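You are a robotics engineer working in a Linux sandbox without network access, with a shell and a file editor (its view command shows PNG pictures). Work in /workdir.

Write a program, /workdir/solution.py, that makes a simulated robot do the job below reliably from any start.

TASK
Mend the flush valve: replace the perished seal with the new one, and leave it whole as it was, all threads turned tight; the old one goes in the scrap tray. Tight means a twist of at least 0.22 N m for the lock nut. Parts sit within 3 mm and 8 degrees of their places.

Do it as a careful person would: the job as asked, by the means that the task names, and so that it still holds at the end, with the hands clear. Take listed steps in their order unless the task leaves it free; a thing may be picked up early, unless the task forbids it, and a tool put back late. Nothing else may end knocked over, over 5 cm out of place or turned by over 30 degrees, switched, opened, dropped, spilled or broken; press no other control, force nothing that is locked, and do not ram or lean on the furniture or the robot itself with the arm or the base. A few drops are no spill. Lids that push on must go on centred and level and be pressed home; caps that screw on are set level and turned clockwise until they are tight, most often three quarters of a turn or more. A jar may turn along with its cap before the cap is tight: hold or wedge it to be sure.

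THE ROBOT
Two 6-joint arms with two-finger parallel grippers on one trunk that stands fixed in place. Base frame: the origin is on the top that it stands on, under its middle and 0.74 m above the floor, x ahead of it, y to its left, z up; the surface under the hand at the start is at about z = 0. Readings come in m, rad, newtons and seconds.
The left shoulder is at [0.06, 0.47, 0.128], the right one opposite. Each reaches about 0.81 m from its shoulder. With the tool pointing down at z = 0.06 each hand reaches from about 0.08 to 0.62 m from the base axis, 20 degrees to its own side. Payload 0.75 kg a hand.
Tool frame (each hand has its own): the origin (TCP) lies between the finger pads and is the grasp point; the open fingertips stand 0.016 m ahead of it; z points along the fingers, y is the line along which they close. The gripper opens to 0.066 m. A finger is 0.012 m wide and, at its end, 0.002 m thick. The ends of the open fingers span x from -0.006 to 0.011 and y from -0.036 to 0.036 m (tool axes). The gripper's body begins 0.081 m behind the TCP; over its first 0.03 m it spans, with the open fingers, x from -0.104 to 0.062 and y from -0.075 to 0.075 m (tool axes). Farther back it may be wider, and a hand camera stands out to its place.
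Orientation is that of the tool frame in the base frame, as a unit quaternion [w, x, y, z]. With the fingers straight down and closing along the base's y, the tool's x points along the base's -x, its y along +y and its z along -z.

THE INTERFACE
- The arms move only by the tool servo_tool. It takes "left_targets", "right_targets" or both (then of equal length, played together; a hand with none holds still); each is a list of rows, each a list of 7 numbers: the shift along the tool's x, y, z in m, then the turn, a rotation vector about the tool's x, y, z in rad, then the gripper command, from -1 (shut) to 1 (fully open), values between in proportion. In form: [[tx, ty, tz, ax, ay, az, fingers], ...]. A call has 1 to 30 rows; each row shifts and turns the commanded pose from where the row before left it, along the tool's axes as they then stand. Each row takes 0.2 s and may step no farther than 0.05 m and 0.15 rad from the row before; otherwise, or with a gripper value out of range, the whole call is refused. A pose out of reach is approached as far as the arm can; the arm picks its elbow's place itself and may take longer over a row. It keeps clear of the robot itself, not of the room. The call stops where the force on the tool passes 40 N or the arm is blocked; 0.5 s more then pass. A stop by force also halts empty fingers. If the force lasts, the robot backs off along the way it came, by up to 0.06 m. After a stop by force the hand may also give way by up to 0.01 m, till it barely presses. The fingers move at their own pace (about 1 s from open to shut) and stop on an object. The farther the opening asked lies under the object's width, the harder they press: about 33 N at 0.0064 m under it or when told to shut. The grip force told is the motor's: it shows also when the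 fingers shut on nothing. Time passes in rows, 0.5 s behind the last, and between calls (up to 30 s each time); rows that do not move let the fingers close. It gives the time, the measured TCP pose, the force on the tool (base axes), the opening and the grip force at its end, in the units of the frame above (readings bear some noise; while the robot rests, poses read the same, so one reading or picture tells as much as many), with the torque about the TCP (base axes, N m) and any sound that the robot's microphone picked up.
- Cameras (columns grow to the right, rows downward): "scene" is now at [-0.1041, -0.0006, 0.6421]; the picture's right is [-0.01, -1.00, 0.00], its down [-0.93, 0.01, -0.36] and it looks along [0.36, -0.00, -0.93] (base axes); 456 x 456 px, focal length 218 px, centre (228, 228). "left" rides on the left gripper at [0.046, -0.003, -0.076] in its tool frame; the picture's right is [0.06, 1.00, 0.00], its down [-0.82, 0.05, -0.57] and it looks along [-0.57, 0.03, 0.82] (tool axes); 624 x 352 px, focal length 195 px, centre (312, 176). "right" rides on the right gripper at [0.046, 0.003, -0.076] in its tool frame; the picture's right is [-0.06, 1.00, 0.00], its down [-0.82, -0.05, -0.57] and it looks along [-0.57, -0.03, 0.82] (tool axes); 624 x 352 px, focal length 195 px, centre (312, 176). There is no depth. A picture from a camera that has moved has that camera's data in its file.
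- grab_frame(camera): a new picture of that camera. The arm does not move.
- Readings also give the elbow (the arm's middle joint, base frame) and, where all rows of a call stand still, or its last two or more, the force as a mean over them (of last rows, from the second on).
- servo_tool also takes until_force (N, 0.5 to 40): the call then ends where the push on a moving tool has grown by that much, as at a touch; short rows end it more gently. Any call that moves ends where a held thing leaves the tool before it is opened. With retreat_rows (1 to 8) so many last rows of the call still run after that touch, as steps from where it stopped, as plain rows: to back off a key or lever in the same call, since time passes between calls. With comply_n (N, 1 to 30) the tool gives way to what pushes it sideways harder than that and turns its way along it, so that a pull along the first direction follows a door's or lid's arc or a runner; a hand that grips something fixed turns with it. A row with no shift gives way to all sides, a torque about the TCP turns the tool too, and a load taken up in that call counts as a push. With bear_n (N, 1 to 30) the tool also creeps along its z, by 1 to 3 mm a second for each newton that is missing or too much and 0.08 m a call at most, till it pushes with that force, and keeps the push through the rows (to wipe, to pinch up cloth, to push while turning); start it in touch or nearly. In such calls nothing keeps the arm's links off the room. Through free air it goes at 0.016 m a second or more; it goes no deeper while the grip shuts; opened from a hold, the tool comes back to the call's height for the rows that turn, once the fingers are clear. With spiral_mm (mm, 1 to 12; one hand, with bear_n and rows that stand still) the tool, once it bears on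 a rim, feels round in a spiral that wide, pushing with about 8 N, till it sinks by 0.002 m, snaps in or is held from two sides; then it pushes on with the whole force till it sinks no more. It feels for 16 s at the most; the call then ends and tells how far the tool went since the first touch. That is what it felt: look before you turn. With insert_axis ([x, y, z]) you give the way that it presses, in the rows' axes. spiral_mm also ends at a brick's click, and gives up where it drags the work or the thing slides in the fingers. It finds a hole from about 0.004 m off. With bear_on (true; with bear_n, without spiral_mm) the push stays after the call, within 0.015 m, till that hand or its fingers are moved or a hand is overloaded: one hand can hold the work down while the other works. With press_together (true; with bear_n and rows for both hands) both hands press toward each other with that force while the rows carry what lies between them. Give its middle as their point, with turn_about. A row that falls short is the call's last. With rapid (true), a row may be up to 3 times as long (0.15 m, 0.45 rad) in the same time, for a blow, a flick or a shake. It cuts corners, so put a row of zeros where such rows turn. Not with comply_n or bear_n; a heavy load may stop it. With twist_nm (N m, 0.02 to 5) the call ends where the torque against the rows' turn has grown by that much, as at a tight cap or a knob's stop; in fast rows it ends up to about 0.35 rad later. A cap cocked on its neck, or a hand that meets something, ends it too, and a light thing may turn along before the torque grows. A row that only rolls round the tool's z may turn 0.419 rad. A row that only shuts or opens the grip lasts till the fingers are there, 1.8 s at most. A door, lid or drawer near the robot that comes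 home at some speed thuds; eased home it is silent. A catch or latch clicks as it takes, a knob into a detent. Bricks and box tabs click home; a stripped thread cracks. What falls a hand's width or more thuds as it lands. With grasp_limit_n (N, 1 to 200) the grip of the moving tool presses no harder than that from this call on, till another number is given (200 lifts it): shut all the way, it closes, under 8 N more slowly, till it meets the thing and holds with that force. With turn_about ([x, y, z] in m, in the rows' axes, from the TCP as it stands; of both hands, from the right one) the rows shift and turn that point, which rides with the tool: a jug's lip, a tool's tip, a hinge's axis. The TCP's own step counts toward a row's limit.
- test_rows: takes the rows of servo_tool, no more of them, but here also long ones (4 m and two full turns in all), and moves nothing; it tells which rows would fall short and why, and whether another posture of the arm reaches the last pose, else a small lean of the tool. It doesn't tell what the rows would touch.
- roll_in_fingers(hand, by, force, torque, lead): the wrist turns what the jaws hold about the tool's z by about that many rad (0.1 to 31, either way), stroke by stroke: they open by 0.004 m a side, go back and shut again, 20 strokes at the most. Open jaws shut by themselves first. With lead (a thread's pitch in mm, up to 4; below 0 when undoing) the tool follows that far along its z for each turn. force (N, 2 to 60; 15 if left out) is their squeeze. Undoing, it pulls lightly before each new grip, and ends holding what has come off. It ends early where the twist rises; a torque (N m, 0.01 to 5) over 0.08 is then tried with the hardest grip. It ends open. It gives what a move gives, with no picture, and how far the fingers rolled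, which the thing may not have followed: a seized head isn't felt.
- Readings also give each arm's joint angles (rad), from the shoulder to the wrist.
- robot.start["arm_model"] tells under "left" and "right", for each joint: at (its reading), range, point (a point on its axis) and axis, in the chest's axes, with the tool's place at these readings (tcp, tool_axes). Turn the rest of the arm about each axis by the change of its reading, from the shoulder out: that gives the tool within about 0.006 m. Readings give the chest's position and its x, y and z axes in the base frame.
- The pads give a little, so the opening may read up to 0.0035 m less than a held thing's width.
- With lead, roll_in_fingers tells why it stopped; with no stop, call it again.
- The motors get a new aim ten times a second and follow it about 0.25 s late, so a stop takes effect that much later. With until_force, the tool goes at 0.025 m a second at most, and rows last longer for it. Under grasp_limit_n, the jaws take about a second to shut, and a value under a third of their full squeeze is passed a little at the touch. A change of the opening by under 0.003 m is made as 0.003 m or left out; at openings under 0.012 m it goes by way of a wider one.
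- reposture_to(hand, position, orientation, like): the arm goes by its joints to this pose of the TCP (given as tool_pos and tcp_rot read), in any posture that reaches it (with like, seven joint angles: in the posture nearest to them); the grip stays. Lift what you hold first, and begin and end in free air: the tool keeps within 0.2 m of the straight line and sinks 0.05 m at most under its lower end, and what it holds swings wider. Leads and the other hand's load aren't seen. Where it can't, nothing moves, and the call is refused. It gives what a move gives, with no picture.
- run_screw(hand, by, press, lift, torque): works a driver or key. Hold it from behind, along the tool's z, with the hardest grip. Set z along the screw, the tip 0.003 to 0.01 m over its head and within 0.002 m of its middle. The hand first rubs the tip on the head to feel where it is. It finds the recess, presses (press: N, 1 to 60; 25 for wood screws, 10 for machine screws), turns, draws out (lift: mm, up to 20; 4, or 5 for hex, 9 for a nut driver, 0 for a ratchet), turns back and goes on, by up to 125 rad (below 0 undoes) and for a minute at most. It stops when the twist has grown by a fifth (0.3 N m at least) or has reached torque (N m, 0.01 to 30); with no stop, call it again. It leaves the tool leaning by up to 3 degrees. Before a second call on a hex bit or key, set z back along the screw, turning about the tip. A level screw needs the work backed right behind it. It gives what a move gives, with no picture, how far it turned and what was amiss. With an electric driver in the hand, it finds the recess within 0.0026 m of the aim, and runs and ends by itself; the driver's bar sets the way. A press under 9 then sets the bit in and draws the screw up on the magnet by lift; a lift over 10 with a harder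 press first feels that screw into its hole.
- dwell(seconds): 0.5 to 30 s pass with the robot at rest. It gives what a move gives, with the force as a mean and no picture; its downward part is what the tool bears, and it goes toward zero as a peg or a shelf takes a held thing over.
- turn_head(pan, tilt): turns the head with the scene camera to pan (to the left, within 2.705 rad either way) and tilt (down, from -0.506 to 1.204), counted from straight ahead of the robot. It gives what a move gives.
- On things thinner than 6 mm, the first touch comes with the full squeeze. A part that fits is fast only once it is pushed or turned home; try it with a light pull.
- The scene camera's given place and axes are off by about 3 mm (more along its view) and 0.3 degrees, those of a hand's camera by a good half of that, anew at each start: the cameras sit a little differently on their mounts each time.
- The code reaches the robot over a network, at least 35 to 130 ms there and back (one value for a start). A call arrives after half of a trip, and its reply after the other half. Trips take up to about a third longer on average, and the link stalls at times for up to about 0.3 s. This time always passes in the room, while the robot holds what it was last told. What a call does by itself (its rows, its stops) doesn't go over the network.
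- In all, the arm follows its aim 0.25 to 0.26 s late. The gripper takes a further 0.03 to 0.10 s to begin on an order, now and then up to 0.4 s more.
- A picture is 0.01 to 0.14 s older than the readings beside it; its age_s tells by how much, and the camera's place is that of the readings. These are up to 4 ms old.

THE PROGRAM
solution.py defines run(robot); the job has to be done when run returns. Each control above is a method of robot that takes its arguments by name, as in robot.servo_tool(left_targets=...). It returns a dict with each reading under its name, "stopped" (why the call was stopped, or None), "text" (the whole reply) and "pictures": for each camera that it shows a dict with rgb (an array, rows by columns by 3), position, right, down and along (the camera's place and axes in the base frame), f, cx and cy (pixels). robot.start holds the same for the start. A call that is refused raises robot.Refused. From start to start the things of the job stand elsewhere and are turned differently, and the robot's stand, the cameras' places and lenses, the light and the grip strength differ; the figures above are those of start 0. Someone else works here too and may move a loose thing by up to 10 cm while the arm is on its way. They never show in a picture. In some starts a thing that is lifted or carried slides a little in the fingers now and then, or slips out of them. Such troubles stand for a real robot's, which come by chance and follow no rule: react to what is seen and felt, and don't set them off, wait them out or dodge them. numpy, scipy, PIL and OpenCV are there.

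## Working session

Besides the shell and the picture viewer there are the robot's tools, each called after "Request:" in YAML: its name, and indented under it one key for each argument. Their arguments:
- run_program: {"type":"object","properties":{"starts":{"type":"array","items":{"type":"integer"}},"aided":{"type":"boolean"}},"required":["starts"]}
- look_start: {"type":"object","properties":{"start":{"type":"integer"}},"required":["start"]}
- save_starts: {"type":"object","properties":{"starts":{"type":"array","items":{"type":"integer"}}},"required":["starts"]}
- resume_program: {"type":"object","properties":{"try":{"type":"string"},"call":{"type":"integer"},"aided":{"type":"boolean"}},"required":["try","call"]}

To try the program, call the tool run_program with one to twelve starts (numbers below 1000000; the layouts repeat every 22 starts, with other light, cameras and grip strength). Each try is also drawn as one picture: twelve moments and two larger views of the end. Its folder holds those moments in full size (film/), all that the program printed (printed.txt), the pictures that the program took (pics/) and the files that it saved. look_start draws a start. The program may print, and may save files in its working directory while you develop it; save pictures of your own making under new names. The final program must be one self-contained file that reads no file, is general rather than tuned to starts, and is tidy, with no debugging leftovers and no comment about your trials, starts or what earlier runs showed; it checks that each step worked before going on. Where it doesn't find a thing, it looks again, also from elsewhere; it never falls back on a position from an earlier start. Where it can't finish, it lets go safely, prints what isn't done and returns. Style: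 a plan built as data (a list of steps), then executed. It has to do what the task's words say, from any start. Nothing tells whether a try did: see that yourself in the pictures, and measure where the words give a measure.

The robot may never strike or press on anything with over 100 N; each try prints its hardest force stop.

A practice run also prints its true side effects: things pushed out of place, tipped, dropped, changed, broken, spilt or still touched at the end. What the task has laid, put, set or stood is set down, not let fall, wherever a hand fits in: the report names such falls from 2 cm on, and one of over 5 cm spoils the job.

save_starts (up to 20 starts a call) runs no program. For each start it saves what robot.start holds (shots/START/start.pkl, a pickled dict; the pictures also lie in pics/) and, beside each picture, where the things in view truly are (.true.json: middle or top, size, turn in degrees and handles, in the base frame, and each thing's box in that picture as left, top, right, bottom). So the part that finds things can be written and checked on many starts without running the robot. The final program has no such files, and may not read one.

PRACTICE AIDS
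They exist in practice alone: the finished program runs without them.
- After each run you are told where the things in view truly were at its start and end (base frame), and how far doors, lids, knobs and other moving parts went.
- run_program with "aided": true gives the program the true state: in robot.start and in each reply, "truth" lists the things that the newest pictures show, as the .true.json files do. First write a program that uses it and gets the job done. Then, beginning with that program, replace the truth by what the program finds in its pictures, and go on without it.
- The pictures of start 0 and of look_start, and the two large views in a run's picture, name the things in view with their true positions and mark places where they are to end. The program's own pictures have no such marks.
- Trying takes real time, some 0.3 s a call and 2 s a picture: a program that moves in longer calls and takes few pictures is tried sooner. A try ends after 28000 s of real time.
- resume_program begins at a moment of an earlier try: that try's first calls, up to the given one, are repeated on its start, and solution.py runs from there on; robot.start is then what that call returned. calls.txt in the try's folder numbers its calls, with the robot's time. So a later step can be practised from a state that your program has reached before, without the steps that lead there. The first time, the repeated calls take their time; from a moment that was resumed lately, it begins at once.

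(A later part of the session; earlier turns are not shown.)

View /tmp/m0.png

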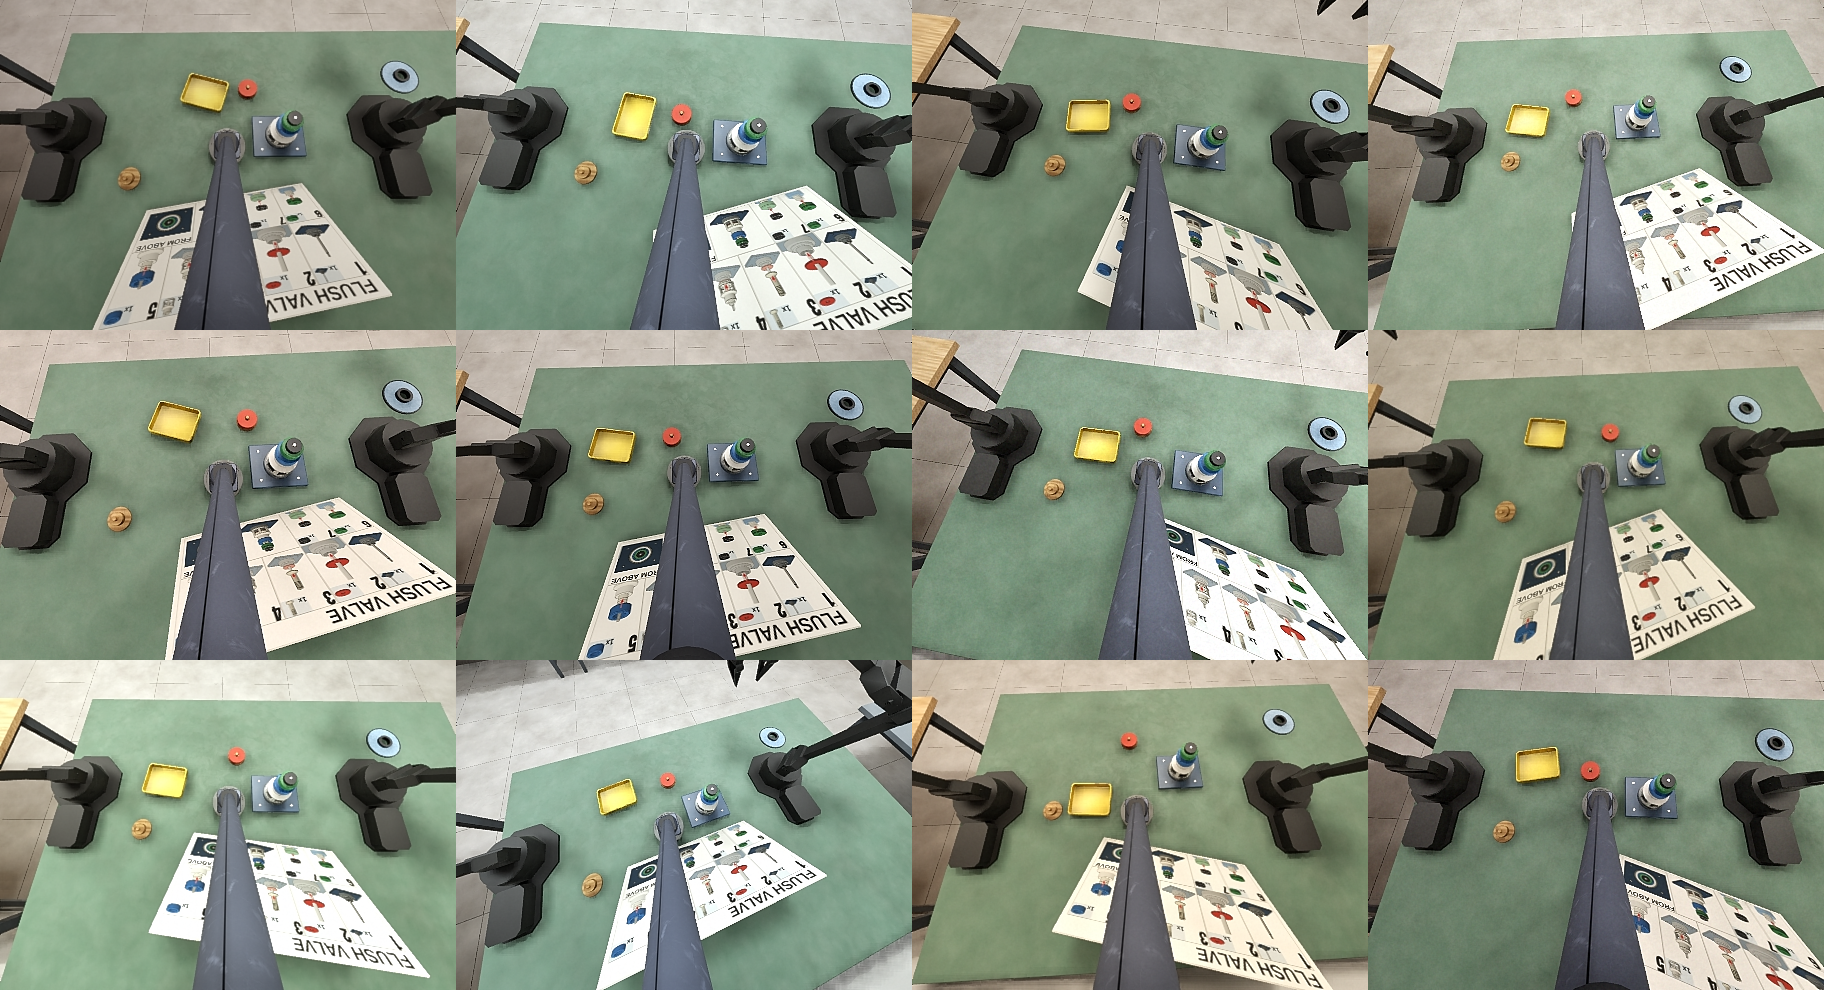

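View /tmp/z.png

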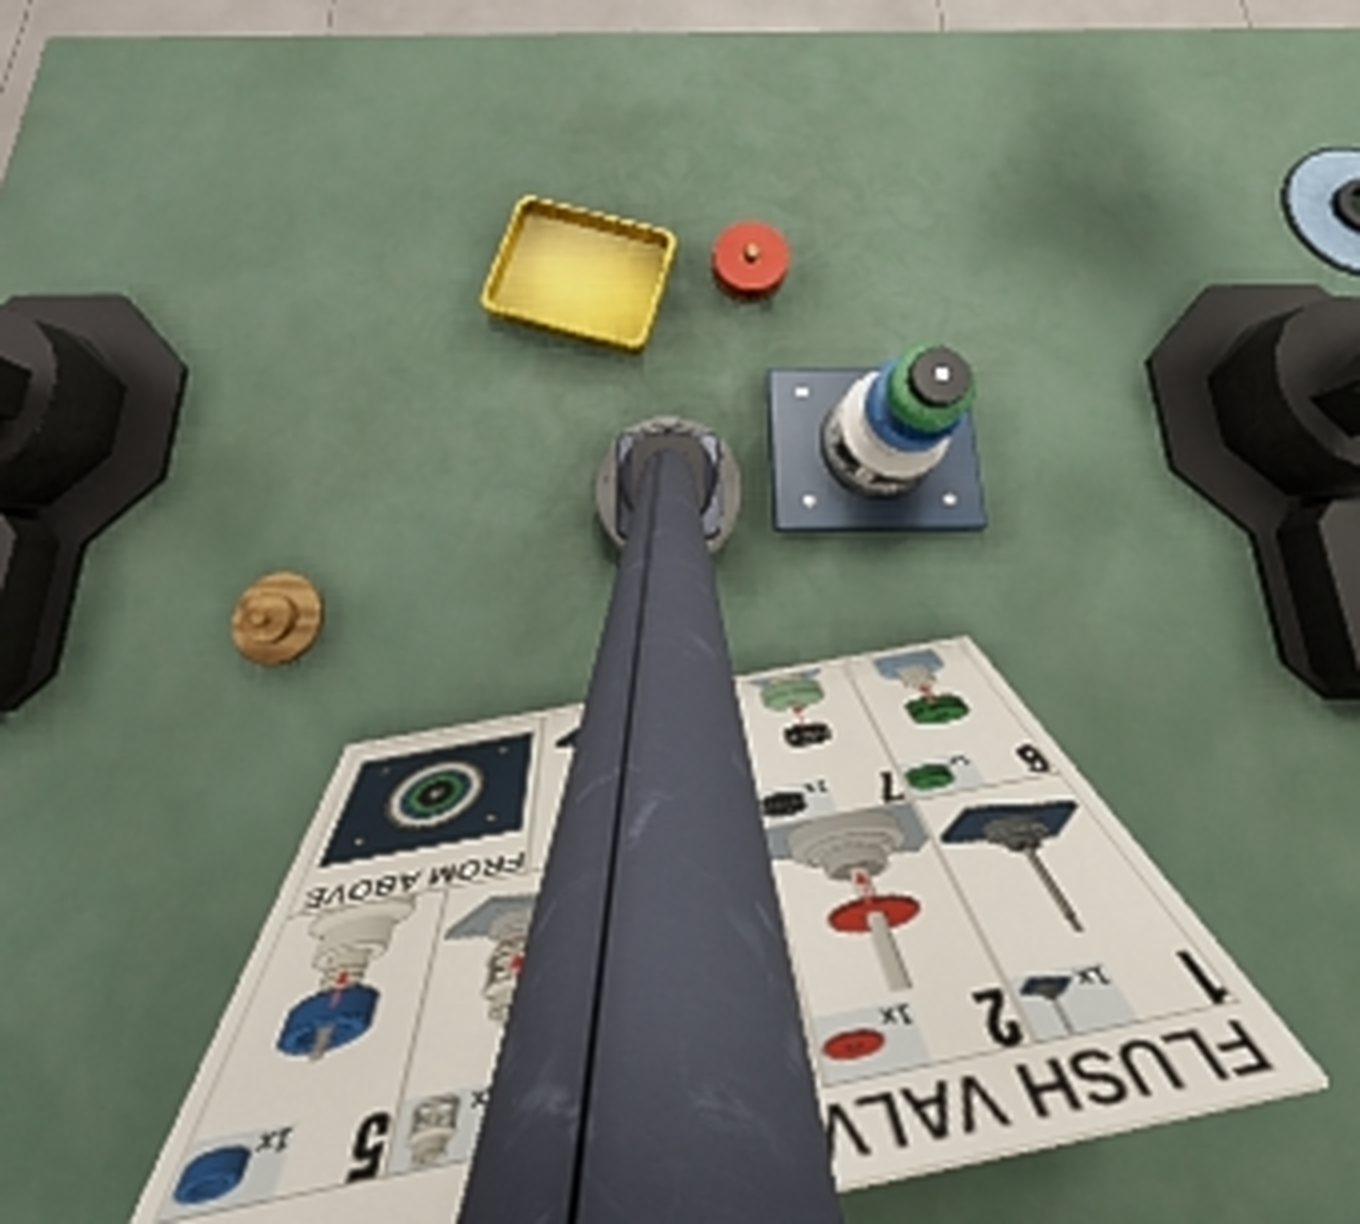

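```bash
cd /workdir; python3 -c "
import json,pickle
for s in range(40):
    d=json.load(open(f'shots/{s}/pics/000_scene.true.json'))
    p=pickle.load(open(f'shots/{s}/start.pkl','rb'))
    T={t['name']:t for t in d['things']}
    g=lambda n:(T[n].get('centre',T[n].get('top'))[:2],T[n]['yaw']) if n in T else None
    print(s,'valve',g('lock nut'),'seal',g('new seal'),'tray',g('scrap tray'),'spare',g('spare peg'),'L',p['left_tool_pos'][:2],'R',p['right_tool_pos'][:2], [n for n in T if n not in ('lock nut','new seal','scrap tray','spare peg','valve cage','half-flush float','valve head','seal peg','flush valve stand','filter mat')])
"
python3 -c "
from PIL import Image
import pickle
ims=[pickle.load(open(f'shots/{s}/start.pkl','rb'))['pictures']['scene']['rgb'] for s in range(12,24)]
W=Image.new('RGB',(456*4,330*3))
for i in range(12):
    W.paste(Image.fromarray(ims[i][126:]),((i%4)*456,(i//4)*330))
W.save(f'/tmp/m1.png')
"
```

```text
0 valve ([0.035, -0.15], 90.0) seal ([0.182, -0.066], 61.0) tray ([0.173, 0.067], 74.0) spare None L [0.2999, 0.4693] R [0.2918, -0.3008] []
1 valve ([0.035, -0.15], 90.0) seal ([0.102, 0.02], 104.0) tray ([0.088, 0.157], -7.0) spare None L [0.3001, 0.4692] R [0.2684, -0.3216] []
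2 valve ([0.035, -0.15], 90.0) seal ([0.144, 0.075], 104.0) tray ([0.082, 0.203], 99.0) spare None L [0.3006, 0.471] R [0.2644, -0.3251] []
3 valve ([0.085, -0.15], 90.0) seal ([0.179, 0.066], 53.0) tray ([0.103, 0.221], 81.0) spare None L [0.3963, 0.4715] R [0.3732, -0.3987] []
4 valve ([0.035, -0.15], 90.0) seal ([0.172, -0.077], 75.0) tray ([0.179, 0.132], 71.0) spare None L [0.3965, 0.469] R [0.3691, -0.4207] []
5 valve ([0.035, -0.15], 90.0) seal ([0.119, 0.038], 121.0) tray ([0.096, 0.227], 81.0) spare None L [0.3001, 0.4693] R [0.2544, -0.3951] []
6 valve ([0.035, -0.15], 90.0) seal ([0.154, 0.037], 91.0) tray ([0.073, 0.169], 91.0) spare None L [0.3963, 0.4691] R [0.2984, -0.4034] []
7 valve ([0.035, -0.15], 90.0) seal ([0.156, -0.064], 80.0) tray ([0.166, 0.156], 82.0) spare None L [0.3, 0.4706] R [0.2515, -0.3347] []
8 valve ([0.035, -0.15], 90.0) seal ([0.165, -0.026], 111.0) tray ([0.074, 0.212], 82.0) spare None L [0.3003, 0.4696] R [0.2941, -0.3549] []
9 valve ([0.035, -0.15], 90.0) seal ([0.173, -0.045], 68.0) tray ([0.172, 0.156], 94.0) spare None L [0.3003, 0.471] R [0.2619, -0.3271] []
10 valve ([0.135, -0.15], 90.0) seal ([0.259, 0.019], 77.0) tray ([0.049, 0.148], 87.0) spare None L [0.3962, 0.4705] R [0.3329, -0.3486] []
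11 valve ([0.035, -0.15], 90.0) seal ([0.107, 0.032], 116.0) tray ([0.122, 0.198], 100.0) spare None L [0.3963, 0.47] R [0.3666, -0.4261] []
12 valve ([0.135, -0.1], 90.0) seal ([0.205, 0.111], 126.0) tray ([0.188, 0.266], 100.0) spare ([0.02, 0.32], 90.0) L [0.2741, 0.0914] R [0.3105, -0.1695] []
13 valve ([0.135, -0.15], 90.0) seal ([0.174, -0.017], 86.0) tray ([0.122, 0.173], 85.0) spare None L [0.3962, 0.4722] R [0.3489, -0.4284] []
14 valve ([0.035, -0.15], 90.0) seal ([0.14, 0.015], 98.0) tray ([0.144, 0.216], 93.0) spare None L [0.3001, 0.4704] R [0.2838, -0.4377] []
15 valve ([0.035, -0.15], 90.0) seal ([0.177, -0.074], 78.0) tray ([0.156, 0.214], 88.0) spare None L [0.3005, 0.4697] R [0.3096, -0.3721] []
16 valve ([0.035, -0.15], 90.0) seal ([0.171, -0.062], 89.0) tray ([0.095, 0.199], 94.0) spare None L [0.3, 0.4697] R [0.3058, -0.4485] []
17 valve ([0.135, -0.15], 90.0) seal ([0.156, 0.051], 112.0) tray ([0.187, 0.199], 80.0) spare None L [0.3007, 0.4693] R [0.2991, -0.2937] []
18 valve ([0.035, -0.15], 90.0) seal ([0.189, -0.081], 91.0) tray ([0.091, 0.19], 78.0) spare None L [0.3963, 0.4687] R [0.3175, -0.4508] []
19 valve ([0.135, -0.15], 90.0) seal ([0.111, -0.011], 128.0) tray ([0.251, 0.178], 93.0) spare None L [0.3002, 0.47] R [0.285, -0.3881] []
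20 valve ([0.135, -0.1], 90.0) seal ([0.11, 0.129], 122.0) tray ([0.207, 0.271], 92.0) spare ([0.02, 0.32], 90.0) L [0.2593, 0.1297] R [0.2649, -0.1138] []
21 valve ([0.135, -0.15], 90.0) seal ([0.239, -0.019], 108.0) tray ([0.213, 0.214], 80.0) spare None L [0.3004, 0.4693] R [0.3117, -0.2788] []
22 valve ([0.035, -0.15], 90.0) seal ([0.182, -0.066], 61.0) tray ([0.173, 0.067], 74.0) spare None L [0.3963, 0.4687] R [0.3186, -0.3525] []
23 valve ([0.035, -0.15], 90.0) seal ([0.102, 0.02], 104.0) tray ([0.088, 0.157], -7.0) spare None L [0.3, 0.4692] R [0.2827, -0.4164] []
24 valve ([0.035, -0.15], 90.0) seal ([0.144, 0.075], 104.0) tray ([0.082, 0.203], 99.0) spare None L [0.3963, 0.4715] R [0.3477, -0.4291] []
25 valve ([0.085, -0.15], 90.0) seal ([0.179, 0.066], 53.0) tray ([0.103, 0.221], 81.0) spare None L [0.3001, 0.471] R [0.2941, -0.2979] []
26 valve ([0.035, -0.15], 90.0) seal ([0.172, -0.077], 75.0) tray ([0.179, 0.132], 72.0) spare None L [0.3002, 0.4697] R [0.2937, -0.3388] []
27 valve ([0.035, -0.15], 90.0) seal ([0.119, 0.038], 121.0) tray ([0.096, 0.227], 81.0) spare None L [0.3001, 0.4696] R [0.3467, -0.4693] []
28 valve ([0.035, -0.15], 90.0) seal ([0.154, 0.037], 91.0) tray ([0.073, 0.169], 91.0) spare None L [0.3004, 0.4693] R [0.2877, -0.3047] []
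29 valve ([0.035, -0.15], 90.0) seal ([0.156, -0.064], 80.0) tray ([0.166, 0.156], 82.0) spare None L [0.3003, 0.4708] R [0.2537, -0.3331] []
30 valve ([0.035, -0.15], 90.0) seal ([0.165, -0.026], 111.0) tray ([0.074, 0.212], 82.0) spare None L [0.3964, 0.4686] R [0.3597, -0.3879] []
31 valve ([0.035, -0.15], 90.0) seal ([0.173, -0.045], 68.0) tray ([0.172, 0.156], 94.0) spare None L [0.3005, 0.4707] R [0.3061, -0.4621] []
32 valve ([0.135, -0.15], 90.0) seal ([0.259, 0.019], 77.0) tray ([0.049, 0.148], 87.0) spare None L [0.3963, 0.4704] R [0.3671, -0.3586] []
33 valve ([0.035, -0.15], 90.0) seal ([0.107, 0.032], 116.0) tray ([0.122, 0.198], 100.0) spare None L [0.3961, 0.4701] R [0.3313, -0.4923] []
34 valve ([0.135, -0.1], 90.0) seal ([0.205, 0.111], 126.0) tray ([0.188, 0.266], 100.0) spare ([0.02, 0.32], 90.0) L [0.2642, 0.1179] R [0.259, -0.127] []
35 valve ([0.135, -0.15], 90.0) seal ([0.174, -0.017], 86.0) tray ([0.122, 0.173], 85.0) spare None L [0.3961, 0.4722] R [0.3282, -0.3322] []
36 valve ([0.035, -0.15], 90.0) seal ([0.14, 0.015], 98.0) tray ([0.144, 0.216], 93.0) spare None L [0.2999, 0.4703] R [0.3316, -0.4964] []
37 valve ([0.035, -0.15], 90.0) seal ([0.177, -0.074], 78.0) tray ([0.156, 0.215], 88.0) spare None L [0.3965, 0.4691] R [0.3137, -0.4261] []
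38 valve ([0.035, -0.15], 90.0) seal ([0.171, -0.062], 89.0) tray ([0.095, 0.199], 94.0) spare None L [0.3, 0.4697] R [0.3006, -0.3838] []
39 valve ([0.135, -0.15], 90.0) seal ([0.156, 0.051], 112.0) tray ([0.187, 0.199], 80.0) spare None L [0.3002, 0.4691] R [0.2941, -0.2985] []
```

View /tmp/m1.png

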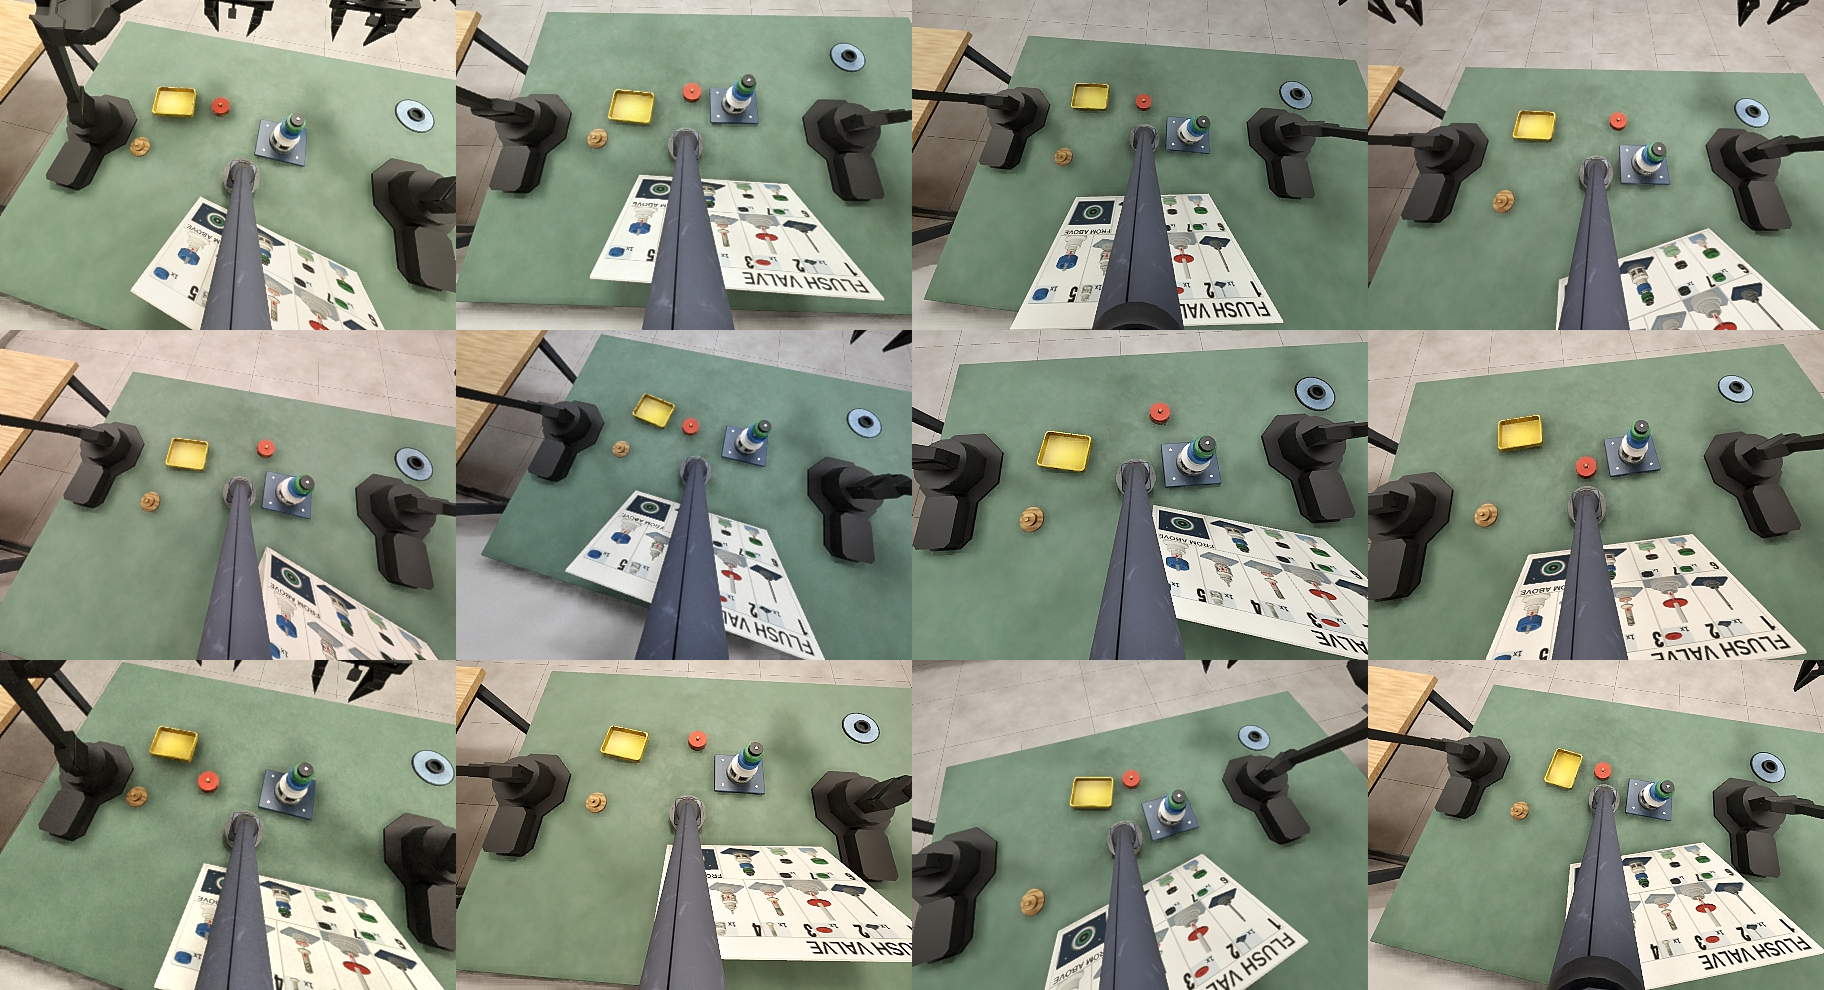

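```bash
mkdir -p /workdir/dev; cd /workdir; cat > dev/lib0.py <<'EOF'
import numpy as np, json, pickle
from scipy.spatial.transform import Rotation as Rot
np.set_printoptions(precision=4, suppress=True, linewidth=200)

def quat_to_R(q):
    return Rot.from_quat([q[1], q[2], q[3], q[0]]).as_matrix()
def R_to_quat(R):
    q = Rot.from_matrix(R).as_quat()
    return [float(q[3]), float(q[0]), float(q[1]), float(q[2])]
def tool_R(yaw, pitch=0.0, roll=0.0):
    """yaw: heading (deg); pitch: 0 = down, 90 = level along the heading."""
    D = np.diag([-1.0, 1.0, -1.0])
    return Rot.from_euler('z', yaw, degrees=True).as_matrix() @ Rot.from_euler('y', -pitch, degrees=True).as_matrix() @ D @ Rot.from_euler('z', roll, degrees=True).as_matrix()

class Arm:
    def __init__(s, robot, hand):
        s.robot, s.hand = robot, hand
        s.take(robot.start)
        s.cp, s.cR = s.p.copy(), s.R.copy()
        s.g = 1.0
    def take(s, r):
        h = s.hand
        s.r = r
        s.p = np.array(r[h + '_tool_pos'], float)
        s.R = quat_to_R(r[h + '_tcp_rot'])
        s.F = np.array(r[h + '_contact_force'], float)
        s.T = np.array(r[h + '_ft_torque'], float)
        s.w = r[h + '_grip_width']
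        s.q = np.array(r[h + '_joint angles'])
        return r
    def rows(s, p0, R0, p1, R1, g, step=0.03, astep=0.12):
        rv = Rot.from_matrix(R0.T @ R1).as_rotvec()
        n = max(1, int(np.ceil(max(np.linalg.norm(p1 - p0) / step, np.linalg.norm(rv) / astep))))
        out = []
        R = R0
        for i in range(n):
            out.append([*map(float, R.T @ (p1 - p0) / n), *map(float, rv / n), float(g)])
            R = R @ Rot.from_rotvec(rv / n).as_matrix()
        return out
    def send(s, rows, **kw):
        for i in range(0, len(rows), 30):
            r = s.take(s.robot.servo_tool(**{s.hand + '_targets': rows[i:i + 30]}, **kw))
            if r['stopped']: break
        return r
    def go(s, p, R=None, g=None, step=0.03, astep=0.12, frm='meas', **kw):
        if g is not None: s.g = g
        p = np.array(p, float)
        p0, R0 = (s.p, s.R) if frm == 'meas' else (s.cp, s.cR)
        R = s.cR if R is None else R
        r = s.send(s.rows(p0, R0, p, R, s.g, step, astep), **kw)
        s.cp, s.cR = p, R
        s.say('go')
        return r
    def say(s, tag):
        e = Rot.from_matrix(s.R @ s.cR.T).as_rotvec(degrees=True)
        print(tag, s.hand, 't=%.1f' % s.r['time_s'], 'p', s.p, 'err mm', ((s.p - s.cp) * 1000).round(1), 'deg', e.round(2), 'F', s.F, 'T', s.T, 'w', s.w, 'q', s.q, 'stop', s.r['stopped'])
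EOF
cat > dev/e1.py <<'EOF'
def run(robot):
    a = Arm(robot, 'right')
    r = a.go([0.2, -0.3, 0.35], tool_R(45))
    print(r['text']); print(r.keys()); print({k: list(v.keys()) for k, v in r['pictures'].items()})
    for k in range(2):
        a.send([[0,0,0,0,0,0,1]]); a.say('zero')
    a.send([[0,0,0.01,0,0,0,1]]); a.say('z+10')
    a.send([[0,0,-0.01,0,0,0,1]]); a.say('z-10')
    for k in range(4):
        a.send([[0,0.001,0,0,0,0,1]]); a.say('y+1')
    for k in range(4):
        a.send([[0.001,0,0,0,0,0,1]]); a.say('x+1')
    V = np.array([0.035, -0.15, 0.0])
    a.go(V + [0, 0, 0.26], tool_R(90))
    r = robot.grab_frame(camera='right'); print(r['text'])
    a.go(V + [0, 0, 0.22], tool_R(90))
    robot.grab_frame(camera='right')
    a.go(V + [0, -0.08, 0.22], tool_R(90, 20))
    robot.grab_frame(camera='right')
    a.go(V + [0, -0.08, 0.13], tool_R(90, 40))
    robot.grab_frame(camera='right')
    a.go(V + [0, -0.07, 0.06], tool_R(90, 45))
    robot.grab_frame(camera='right')
    robot.grab_frame(camera='scene')
    a.go(V + [0, -0.1, 0.25], tool_R(90, 20))
    a.go([-0.1, -0.2, 0.25], tool_R(150, 20))
    robot.grab_frame(camera='right')
    a.go([-0.12, -0.15, 0.18], tool_R(170, 20))
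    robot.grab_frame(camera='right')
EOF
cat dev/lib0.py dev/e1.py > solution.py
```

```text
(no output)
```

Request:
run_program:
  starts: [0]
  aided: true

```text
start 0: the program ran to its end; ended at 25 s after 29 calls; force stops 0; side effects: none; picture: runs/003_start0/film.png
truly, at the start (base frame, m): new seal middle [0.182, -0.066, 0.026], turned 61.0 degrees; valve cage middle [0.035, -0.15, 0.074], turned 90.0 degrees; half-flush float middle [0.035, -0.15, 0.126], turned 90.0 degrees; valve head middle [0.035, -0.15, 0.163], turned 90.0 degrees; lock nut middle [0.035, -0.15, 0.18], turned 90.0 degrees; scrap tray top [0.173, 0.067, 0.003], turned 74.0 degrees; seal peg middle [0.182, -0.066, 0.018], turned 61.0 degrees; flush valve stand middle [0.035, -0.15, 0.094], turned 90.0 degrees; filter mat middle [0.23, -0.57, 0.008], turned 93.0 degrees
truly, at the end (base frame, m): new seal middle [0.182, -0.066, 0.026], turned 61.0 degrees; valve cage middle [0.035, -0.15, 0.074], turned 90.0 degrees; half-flush float middle [0.035, -0.15, 0.126], turned 90.0 degrees; valve head middle [0.035, -0.15, 0.163], turned 90.0 degrees; lock nut middle [0.035, -0.15, 0.18], turned 90.0 degrees; scrap tray top [0.173, 0.067, 0.003], turned 74.0 degrees; flush valve leaflet middle [-0.223, -0.011, 0.133], turned 99.0 degrees; flush valve stand middle [0.035, -0.15, 0.094], turned 90.0 degrees; seal peg middle [0.182, -0.066, 0.018], turned 61.0 degrees; scrap tray middle [0.173, 0.067, 0.014], turned 74.0 degrees
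w 0.066 q [ 0.897 -0.38   0.     1.539 -0.005  1.984  0.108] stop None
x+1 right t=9.0 p [ 0.1966 -0.2994  0.3491] err mm [-3.4  0.6 -0.9] deg [-0.17 -0.19  0.03] F [-0.1 -2.1 -2.9] T [0.06 0.   0.12] w 0.066 q [ 0.901 -0.38   0.     1.539 -0.005  1.984  0.112] stop None
x+1 right t=9.8 p [ 0.1963 -0.2992  0.3491] err mm [-3.7  0.8 -0.9] deg [-0.17 -0.19  0.03] F [ 1.5 -0.9  0.1] T [0.1  0.   0.11] w 0.066 q [ 0.902 -0.38   0.     1.538 -0.005  1.984  0.113] stop None
x+1 right t=10.6 p [ 0.1962 -0.2993  0.3491] err mm [-3.8  0.7 -0.9] deg [-0.17 -0.19  0.03] F [2.2 1.3 1. ] T [ 0.08 -0.01  0.11] w 0.066 q [ 0.902 -0.38   0.     1.538 -0.005  1.986  0.113] stop None
x+1 right t=11.3 p [ 0.1956 -0.2989  0.3493] err mm [-4.4  1.1 -0.7] deg [-0.32 -0.13  0.03] F [2.9 0.9 1.2] T [ 0.1  -0.03  0.13] w 0.066 q [ 0.904 -0.38   0.     1.539 -0.005  1.986  0.115] stop None
go right t=13.5 p [ 0.0357 -0.1532  0.2578] err mm [ 0.7 -3.2 -2.2] deg [-0.49 -0.65 -0.89] F [ 0.8 -6.2 -3.9] T [-0.1   0.04 -0.06] w 0.066 q [ 1.653 -0.127  0.     1.618 -0.009  1.663  0.096] stop None
taken
go right t=14.6 p [ 0.034  -0.1472  0.2251] err mm [-1.   2.8  5.1] deg [ 0.65 -0.32  0.32] F [0.1 0.2 3.3] T [-0.09 -0.08 -0.1 ] w 0.066 q [ 1.655 -0.126  0.     1.723 -0.005  1.532  0.077] stop None
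go right t=15.8 p [ 0.0359 -0.2279  0.2165] err mm [ 0.9  2.1 -3.5] deg [-0.54  0.18  0.36] F [0.9 4.  1.6] T [-0.13  0.02  0.08] w 0.066 q [ 1.702 -0.609  0.     2.192 -0.042  1.223  0.133] stop None
go right t=17.1 p [ 0.0355 -0.2313  0.1312] err mm [ 0.5 -1.3  1.2] deg [-0.13  0.18 -0.02] F [1.1 4.2 1.4] T [-0.03 -0.01  0.04] w 0.066 q [ 1.785 -0.787  0.     2.69  -0.253  0.569  0.384] stop None
go right t=18.5 p [ 0.0366 -0.2187  0.07  ] err mm [ 1.6  1.3 10. ] deg [ 0.51  0.17 -0.63] F [0.8 1.5 0.4] T [-0.02 -0.1  -0.05] w 0.066 q [ 1.792 -0.559  0.     2.876 -1.312  0.169  1.475] stop None
go right t=21.0 p [ 0.0318 -0.2525  0.2427] err mm [-3.2 -2.5 -7.3] deg [-0.46 -0.33  0.93] F [-1.4 -2.6 -3. ] T [ 0.06 -0.03 -0.09] w 0.066 q [ 1.756 -0.689  0.     2.149 -0.063  1.347  0.171] stop None
go right t=23.4 p [-0.0966 -0.1987  0.2523] err mm [3.4 1.3 2.3] deg [-0.29 -0.57 -0.84] F [ 2.2 -4.  -3.9] T [ 0.08 -0.03 -0.08] w 0.066 q [ 1.97  -0.335  0.     1.873  0.202  1.333 -0.654] stop None
go right t=24.8 p [-0.1242 -0.1527  0.1819] err mm [-4.2 -2.7  1.9] deg [-0.14 -0.12  0.71] F [ 0.6 -5.1 -1.1] T [-0.11 -0.11 -0.04] w 0.066 q [ 1.936 -0.082  0.     1.862  0.319  1.203 -1.134] stop None
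```

```bash
cd /workdir; ls runs/003_start0 runs/003_start0/*/; head -c 5000 runs/003_start0/printed.txt; cat runs/003_start0/calls.txt | head -40
```

```text
runs/003_start0:
calls.txt
film
film.png
pics
printed.txt
solution.py

runs/003_start0/film/:
00_0s.png
01_5s.png
02_5s.png
03_11s.png
04_11s.png
05_16s.png
06_16s.png
07_19s.png
08_19s.png
09_25s.png
10_25s.png
11_25s.png

runs/003_start0/pics/:
000_left.json
000_left.png
000_right.json
000_right.png
000_scene.json
000_scene.png
017_right.json
017_right.png
019_right.json
019_right.png
022_right.json
022_right.png
024_right.json
024_right.png
026_right.json
026_right.png
027_scene.json
027_scene.png
030_right.json
030_right.png
033_right.json
033_right.png
go right t=2.0 p [ 0.2014 -0.2984  0.3495] err mm [ 1.4  1.6 -0.5] deg [-0.17 -0.19 -0.69] F [3.6 3.4 4.1] T [ 0.08 -0.02 -0.1 ] w 0.066 q [ 0.885 -0.368  0.     1.527 -0.005  1.984  0.11 ] stop None
time_s: 2.0
left_tool_pos: [0.3001, 0.4691, 0.3236]
left_tcp_rot: [-0.009, 0.001, 1.0, 0.001]
left_contact_force: [0.5, 0.2, 1.4]
left_ft_torque: [0.01, 0.1, 0.01]
left_grip_width: 0.066
left_grip_force: 0.0
left_joint angles: [0.005, -0.333, 0.0, 1.59, -0.002, 1.902, 0.003]
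left_elbow: [0.0179, 0.47, 0.431]
right_tool_pos: [0.2014, -0.2984, 0.3495]
right_tcp_rot: [0.001, -0.377, 0.926, -0.002]
right_contact_force: [3.6, 3.4, 4.1]
right_ft_torque: [0.08, -0.02, -0.1]
right_grip_width: 0.066
right_grip_force: 0.3
right_joint angles: [0.885, -0.368, 0.0, 1.527, -0.005, 1.984, 0.11]
right_elbow: [0.0271, -0.511, 0.4291]
right joints allow a turn about the tool's z of: [2.967, -3.142]
chest position: [0.0, -0.0, 0.1281]
chest axes: [[1.0, 0.0, 0.0], [0.0, 1.0, 0.0], [0.0, 0.0, 1.0]]
head pan, tilt: [-0.01, 1.201]
dict_keys(['stopped', 'text', 'time_s', 'left_tool_pos', 'left_tcp_rot', 'left_contact_force', 'left_ft_torque', 'left_grip_width', 'left_grip_force', 'left_joint angles', 'left_elbow', 'right_tool_pos', 'right_tcp_rot', 'right_contact_force', 'right_ft_torque', 'right_grip_width', 'right_grip_force', 'right_joint angles', 'right_elbow', "right joints allow a turn about the tool's z of", 'chest position', 'chest axes', 'head pan, tilt', 'truth', 'pictures'])
{}
zero right t=2.8 p [ 0.2011 -0.2987  0.3494] err mm [ 1.1  1.3 -0.6] deg [-0.17 -0.19 -0.59] F [3.5 3.  4.2] T [ 0.1  -0.01 -0.06] w 0.066 q [ 0.885 -0.37   0.     1.529 -0.005  1.984  0.108] stop None
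zero right t=3.5 p [ 0.201  -0.2987  0.3493] err mm [ 1.   1.3 -0.7] deg [-0.17 -0.19 -0.59] F [3.7 3.2 3.7] T [ 0.08  0.03 -0.11] w 0.066 q [ 0.885 -0.37   0.     1.529 -0.005  1.984  0.108] stop None
z+10 right t=4.3 p [ 0.2009 -0.2991  0.3404] err mm [ 0.9  0.9 -9.6] deg [-0.36 -0.03 -0.59] F [2.7 3.  4.2] T [-0.02  0.06 -0.09] w 0.066 q [ 0.885 -0.38   0.     1.571 -0.005  1.955  0.106] stop None
z-10 right t=5.1 p [ 0.199  -0.3015  0.3479] err mm [-1.  -1.5 -2.1] deg [-0.32 -0.13 -0.59] F [-2.5 -3.7 -4.8] T [ 0.08 -0.04 -0.1 ] w 0.066 q [ 0.885 -0.382  0.     1.545 -0.005  1.981  0.106] stop None
y+1 right t=5.9 p [ 0.1982 -0.3008  0.349 ] err mm [-1.8 -0.8 -1. ] deg [-0.32 -0.13 -0.33] F [-1.2 -3.  -5.8] T [ 0.08 -0.03  0.03] w 0.066 q [ 0.888 -0.38   0.     1.539 -0.005  1.984  0.106] stop None
y+1 right t=6.7 p [ 0.1977 -0.3003  0.349 ] err mm [-2.3 -0.3 -1. ] deg [-0.17 -0.19 -0.08] F [-1.  -3.4 -3.6] T [0.02 0.04 0.13] w 0.066 q [ 0.894 -0.38   0.     1.539 -0.005  1.984  0.106] stop None
y+1 right t=7.4 p [ 0.1972 -0.2997  0.3488] err mm [-2.8  0.3 -1.2] deg [-0.17 -0.19  0.03] F [-0.4 -2.7 -3.5] T [0.06 0.06 0.13] w 0.066 q [ 0.897 -0.38   0.     1.539 -0.005  1.984  0.108] stop None
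y+1 right t=8.2 p [ 0.1972 -0.2997  0.3488] err mm [-2.8  0.3 -1.2] deg [-0.17 -0.19  0.03] F [-0.4 -2.8 -3.5] T [0.04 0.02 0.1 ] w 0.066 q [ 0.897 -0.38   0.     1.539 -0.005  1.984  0.108] stop None
x+1 right t=9.0 p [ 0.1966 -0.2994  0.3491] err mm [-3.4  0.6 -0.9] deg [-0.17 -0.19  0.03] F [-0.1 -2.1 -2.9] T [0.06 0.   0.12] w 0.066 q [ 0.901 -0.38   0.     1.539 -0.005  1.984  0.112] stop None
x+1 right t=9.8 p [ 0.1963 -0.2992  0.3491] err mm [-3.7  0.8 -0.9] deg [-0.17 -0.19  0.03] F [ 1.5 -0.9  0.1] T [0.1  0.   0.11] w 0.066 q [ 0.902 -0.38   0.     1.538 -0.005  1.984  0.113] stop None
x+1 right t=10.6 p [ 0.1962 -0.2993  0.3491] err mm [-3.8  0.7 -0.9] deg [-0.17 -0.19  0.03] F [2.2 1.3 1. ] T [ 0.08 -0.01  0.11] w 0.066 q [ 0.902 -0.38   0.     1.538 -0.005  1.986  0.113] stop None
x+1 right t=11.3 p [ 0.1956 -0.2989  0.3493] err mm [-4.4  1.1 -0.7] deg [-0.32 -0.13  0.03] F [2.9 0.9 1.2] T [ 0.1  -0.03  0.13] w 0.066 q [ 0.904 -0.38   0.     1.539 -0.005  1.986  0.115] stop None
go right t=13.5 p [ 0.0357 -0.1532  0.2578] err mm [ 0.7 -3.2 -2.2] deg [-0.49 -0.65 -0.89] F [ 0.8 -6.2 -3.9] T [-0.1   0.04 -0.06] w 0.066 q [ 1.653 -0.127  0.     1.618 -0.009  1.663  0.096] stop None
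taken
go right t=14.6 p [ 0.034  -0.1472  0.2251] err mm [-1.   2.8  5.1] deg [ 0.65 -0.32  0.32] F [0.1 0.2 3.3] T [-0.09 -0.08 -0.1 ] w 0.066 q [ 1.655 -0.126  0.     1.723 -0.005  1.532  0.077] stop None
go right t=15.8 p [ 0.0359 -0.2279  0.2165] err mm [ 0.9  2.1 -3.5] deg [-0.54  0.18  0.36] F [0.9 4.  1.6] T [-0.13  0.02  0.08] w 0.066 q [ 1.702 -0.609  0.     2.192 -0.042  1.223  0.133] stop None
go right t=17.1 p [ 0.0355 -0.2313  0.1312] err mm [ 0.5 -1.3  1.2] deg [-0.13  0.18 -0.02] F [1.1 4.2 1.4] T [-0.03 -0.01  0.04] w 0.066 q [ 1.785 -0.787  0.     2.69  -0.253  0.569  0.384] stop None
go right t=18.5 p [ 0.0366 -0.2187  0.07  ] err mm [ 1.6  1.3 10. ] deg [ 0.51  0.17 -0.63] F [0.8 1.5 0.4] T [-0.02 -0.1  -0.05] w 0.066 q [ 1.792 -0.559  0.     2.876 -1.312  0.169  1.475] stop None
go right t=21.0 p [ 0.0318 -0.2525  0.2427] err mm [-3.2 -2.5 -7.3] deg [-01 2.0 s servo_tool
2 2.8 s servo_tool
3 3.5 s servo_tool
4 4.3 s servo_tool
5 5.1 s servo_tool
6 5.9 s servo_tool
7 6.7 s servo_tool
8 7.4 s servo_tool
9 8.2 s servo_tool
10 9.0 s servo_tool
11 9.8 s servo_tool
12 10.6 s servo_tool
13 11.3 s servo_tool
14 13.5 s servo_tool
15 13.6 s grab_frame
16 14.6 s servo_tool
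17 14.7 s grab_frame
18 15.8 s servo_tool
19 15.9 s grab_frame
20 17.1 s servo_tool
21 17.2 s grab_frame
22 18.5 s servo_tool
23 18.6 s grab_frame
24 18.6 s grab_frame
25 21.0 s servo_tool
26 23.4 s servo_tool
27 23.4 s grab_frame
28 24.8 s servo_tool
29 24.9 s grab_frame
```

View /workdir/runs/003_start0/film.png

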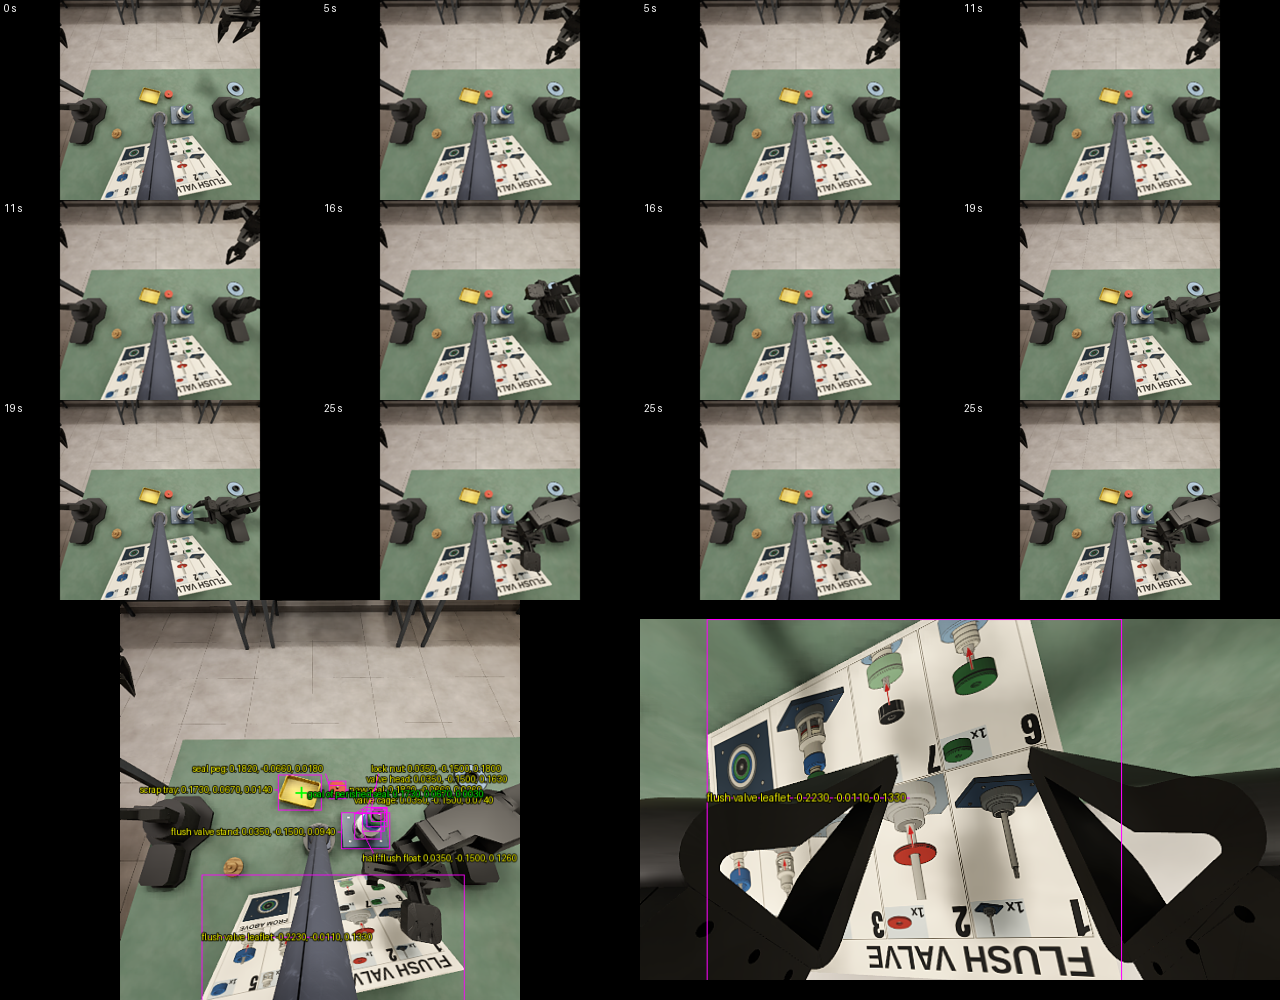

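```bash
cd /workdir; cat > dev/mont.py <<'EOF'
import sys
from PIL import Image, ImageDraw
# usage: mont.py out cols scale [crop l,t,r,b | -] files...
out, cols, sc, crop = sys.argv[1], int(sys.argv[2]), float(sys.argv[3]), sys.argv[4]
ims = []
for f in sys.argv[5:]:
    im = Image.open(f).convert('RGB')
    if crop != '-': im = im.crop(tuple(int(v) for v in crop.split(',')))
    im = im.resize((int(im.width*sc), int(im.height*sc)), Image.BICUBIC)
    ImageDraw.Draw(im).text((3,3), f.replace('runs/','').replace('pics/','')[-40:], fill=(255,255,0))
    ims.append(im)
w = max(i.width for i in ims); h = max(i.height for i in ims)
W = Image.new('RGB', (w*cols, h*((len(ims)+cols-1)//cols)))
for k, im in enumerate(ims): W.paste(im, ((k%cols)*w, (k//cols)*h))
W.save(out)
EOF
P=runs/003_start0/pics; python3 dev/mont.py /tmp/a.png 2 1.5 - $P/017_right.png $P/019_right.png $P/022_right.png $P/024_right.png $P/026_right.png $P/030_right.png
```

```text
(no output)
```

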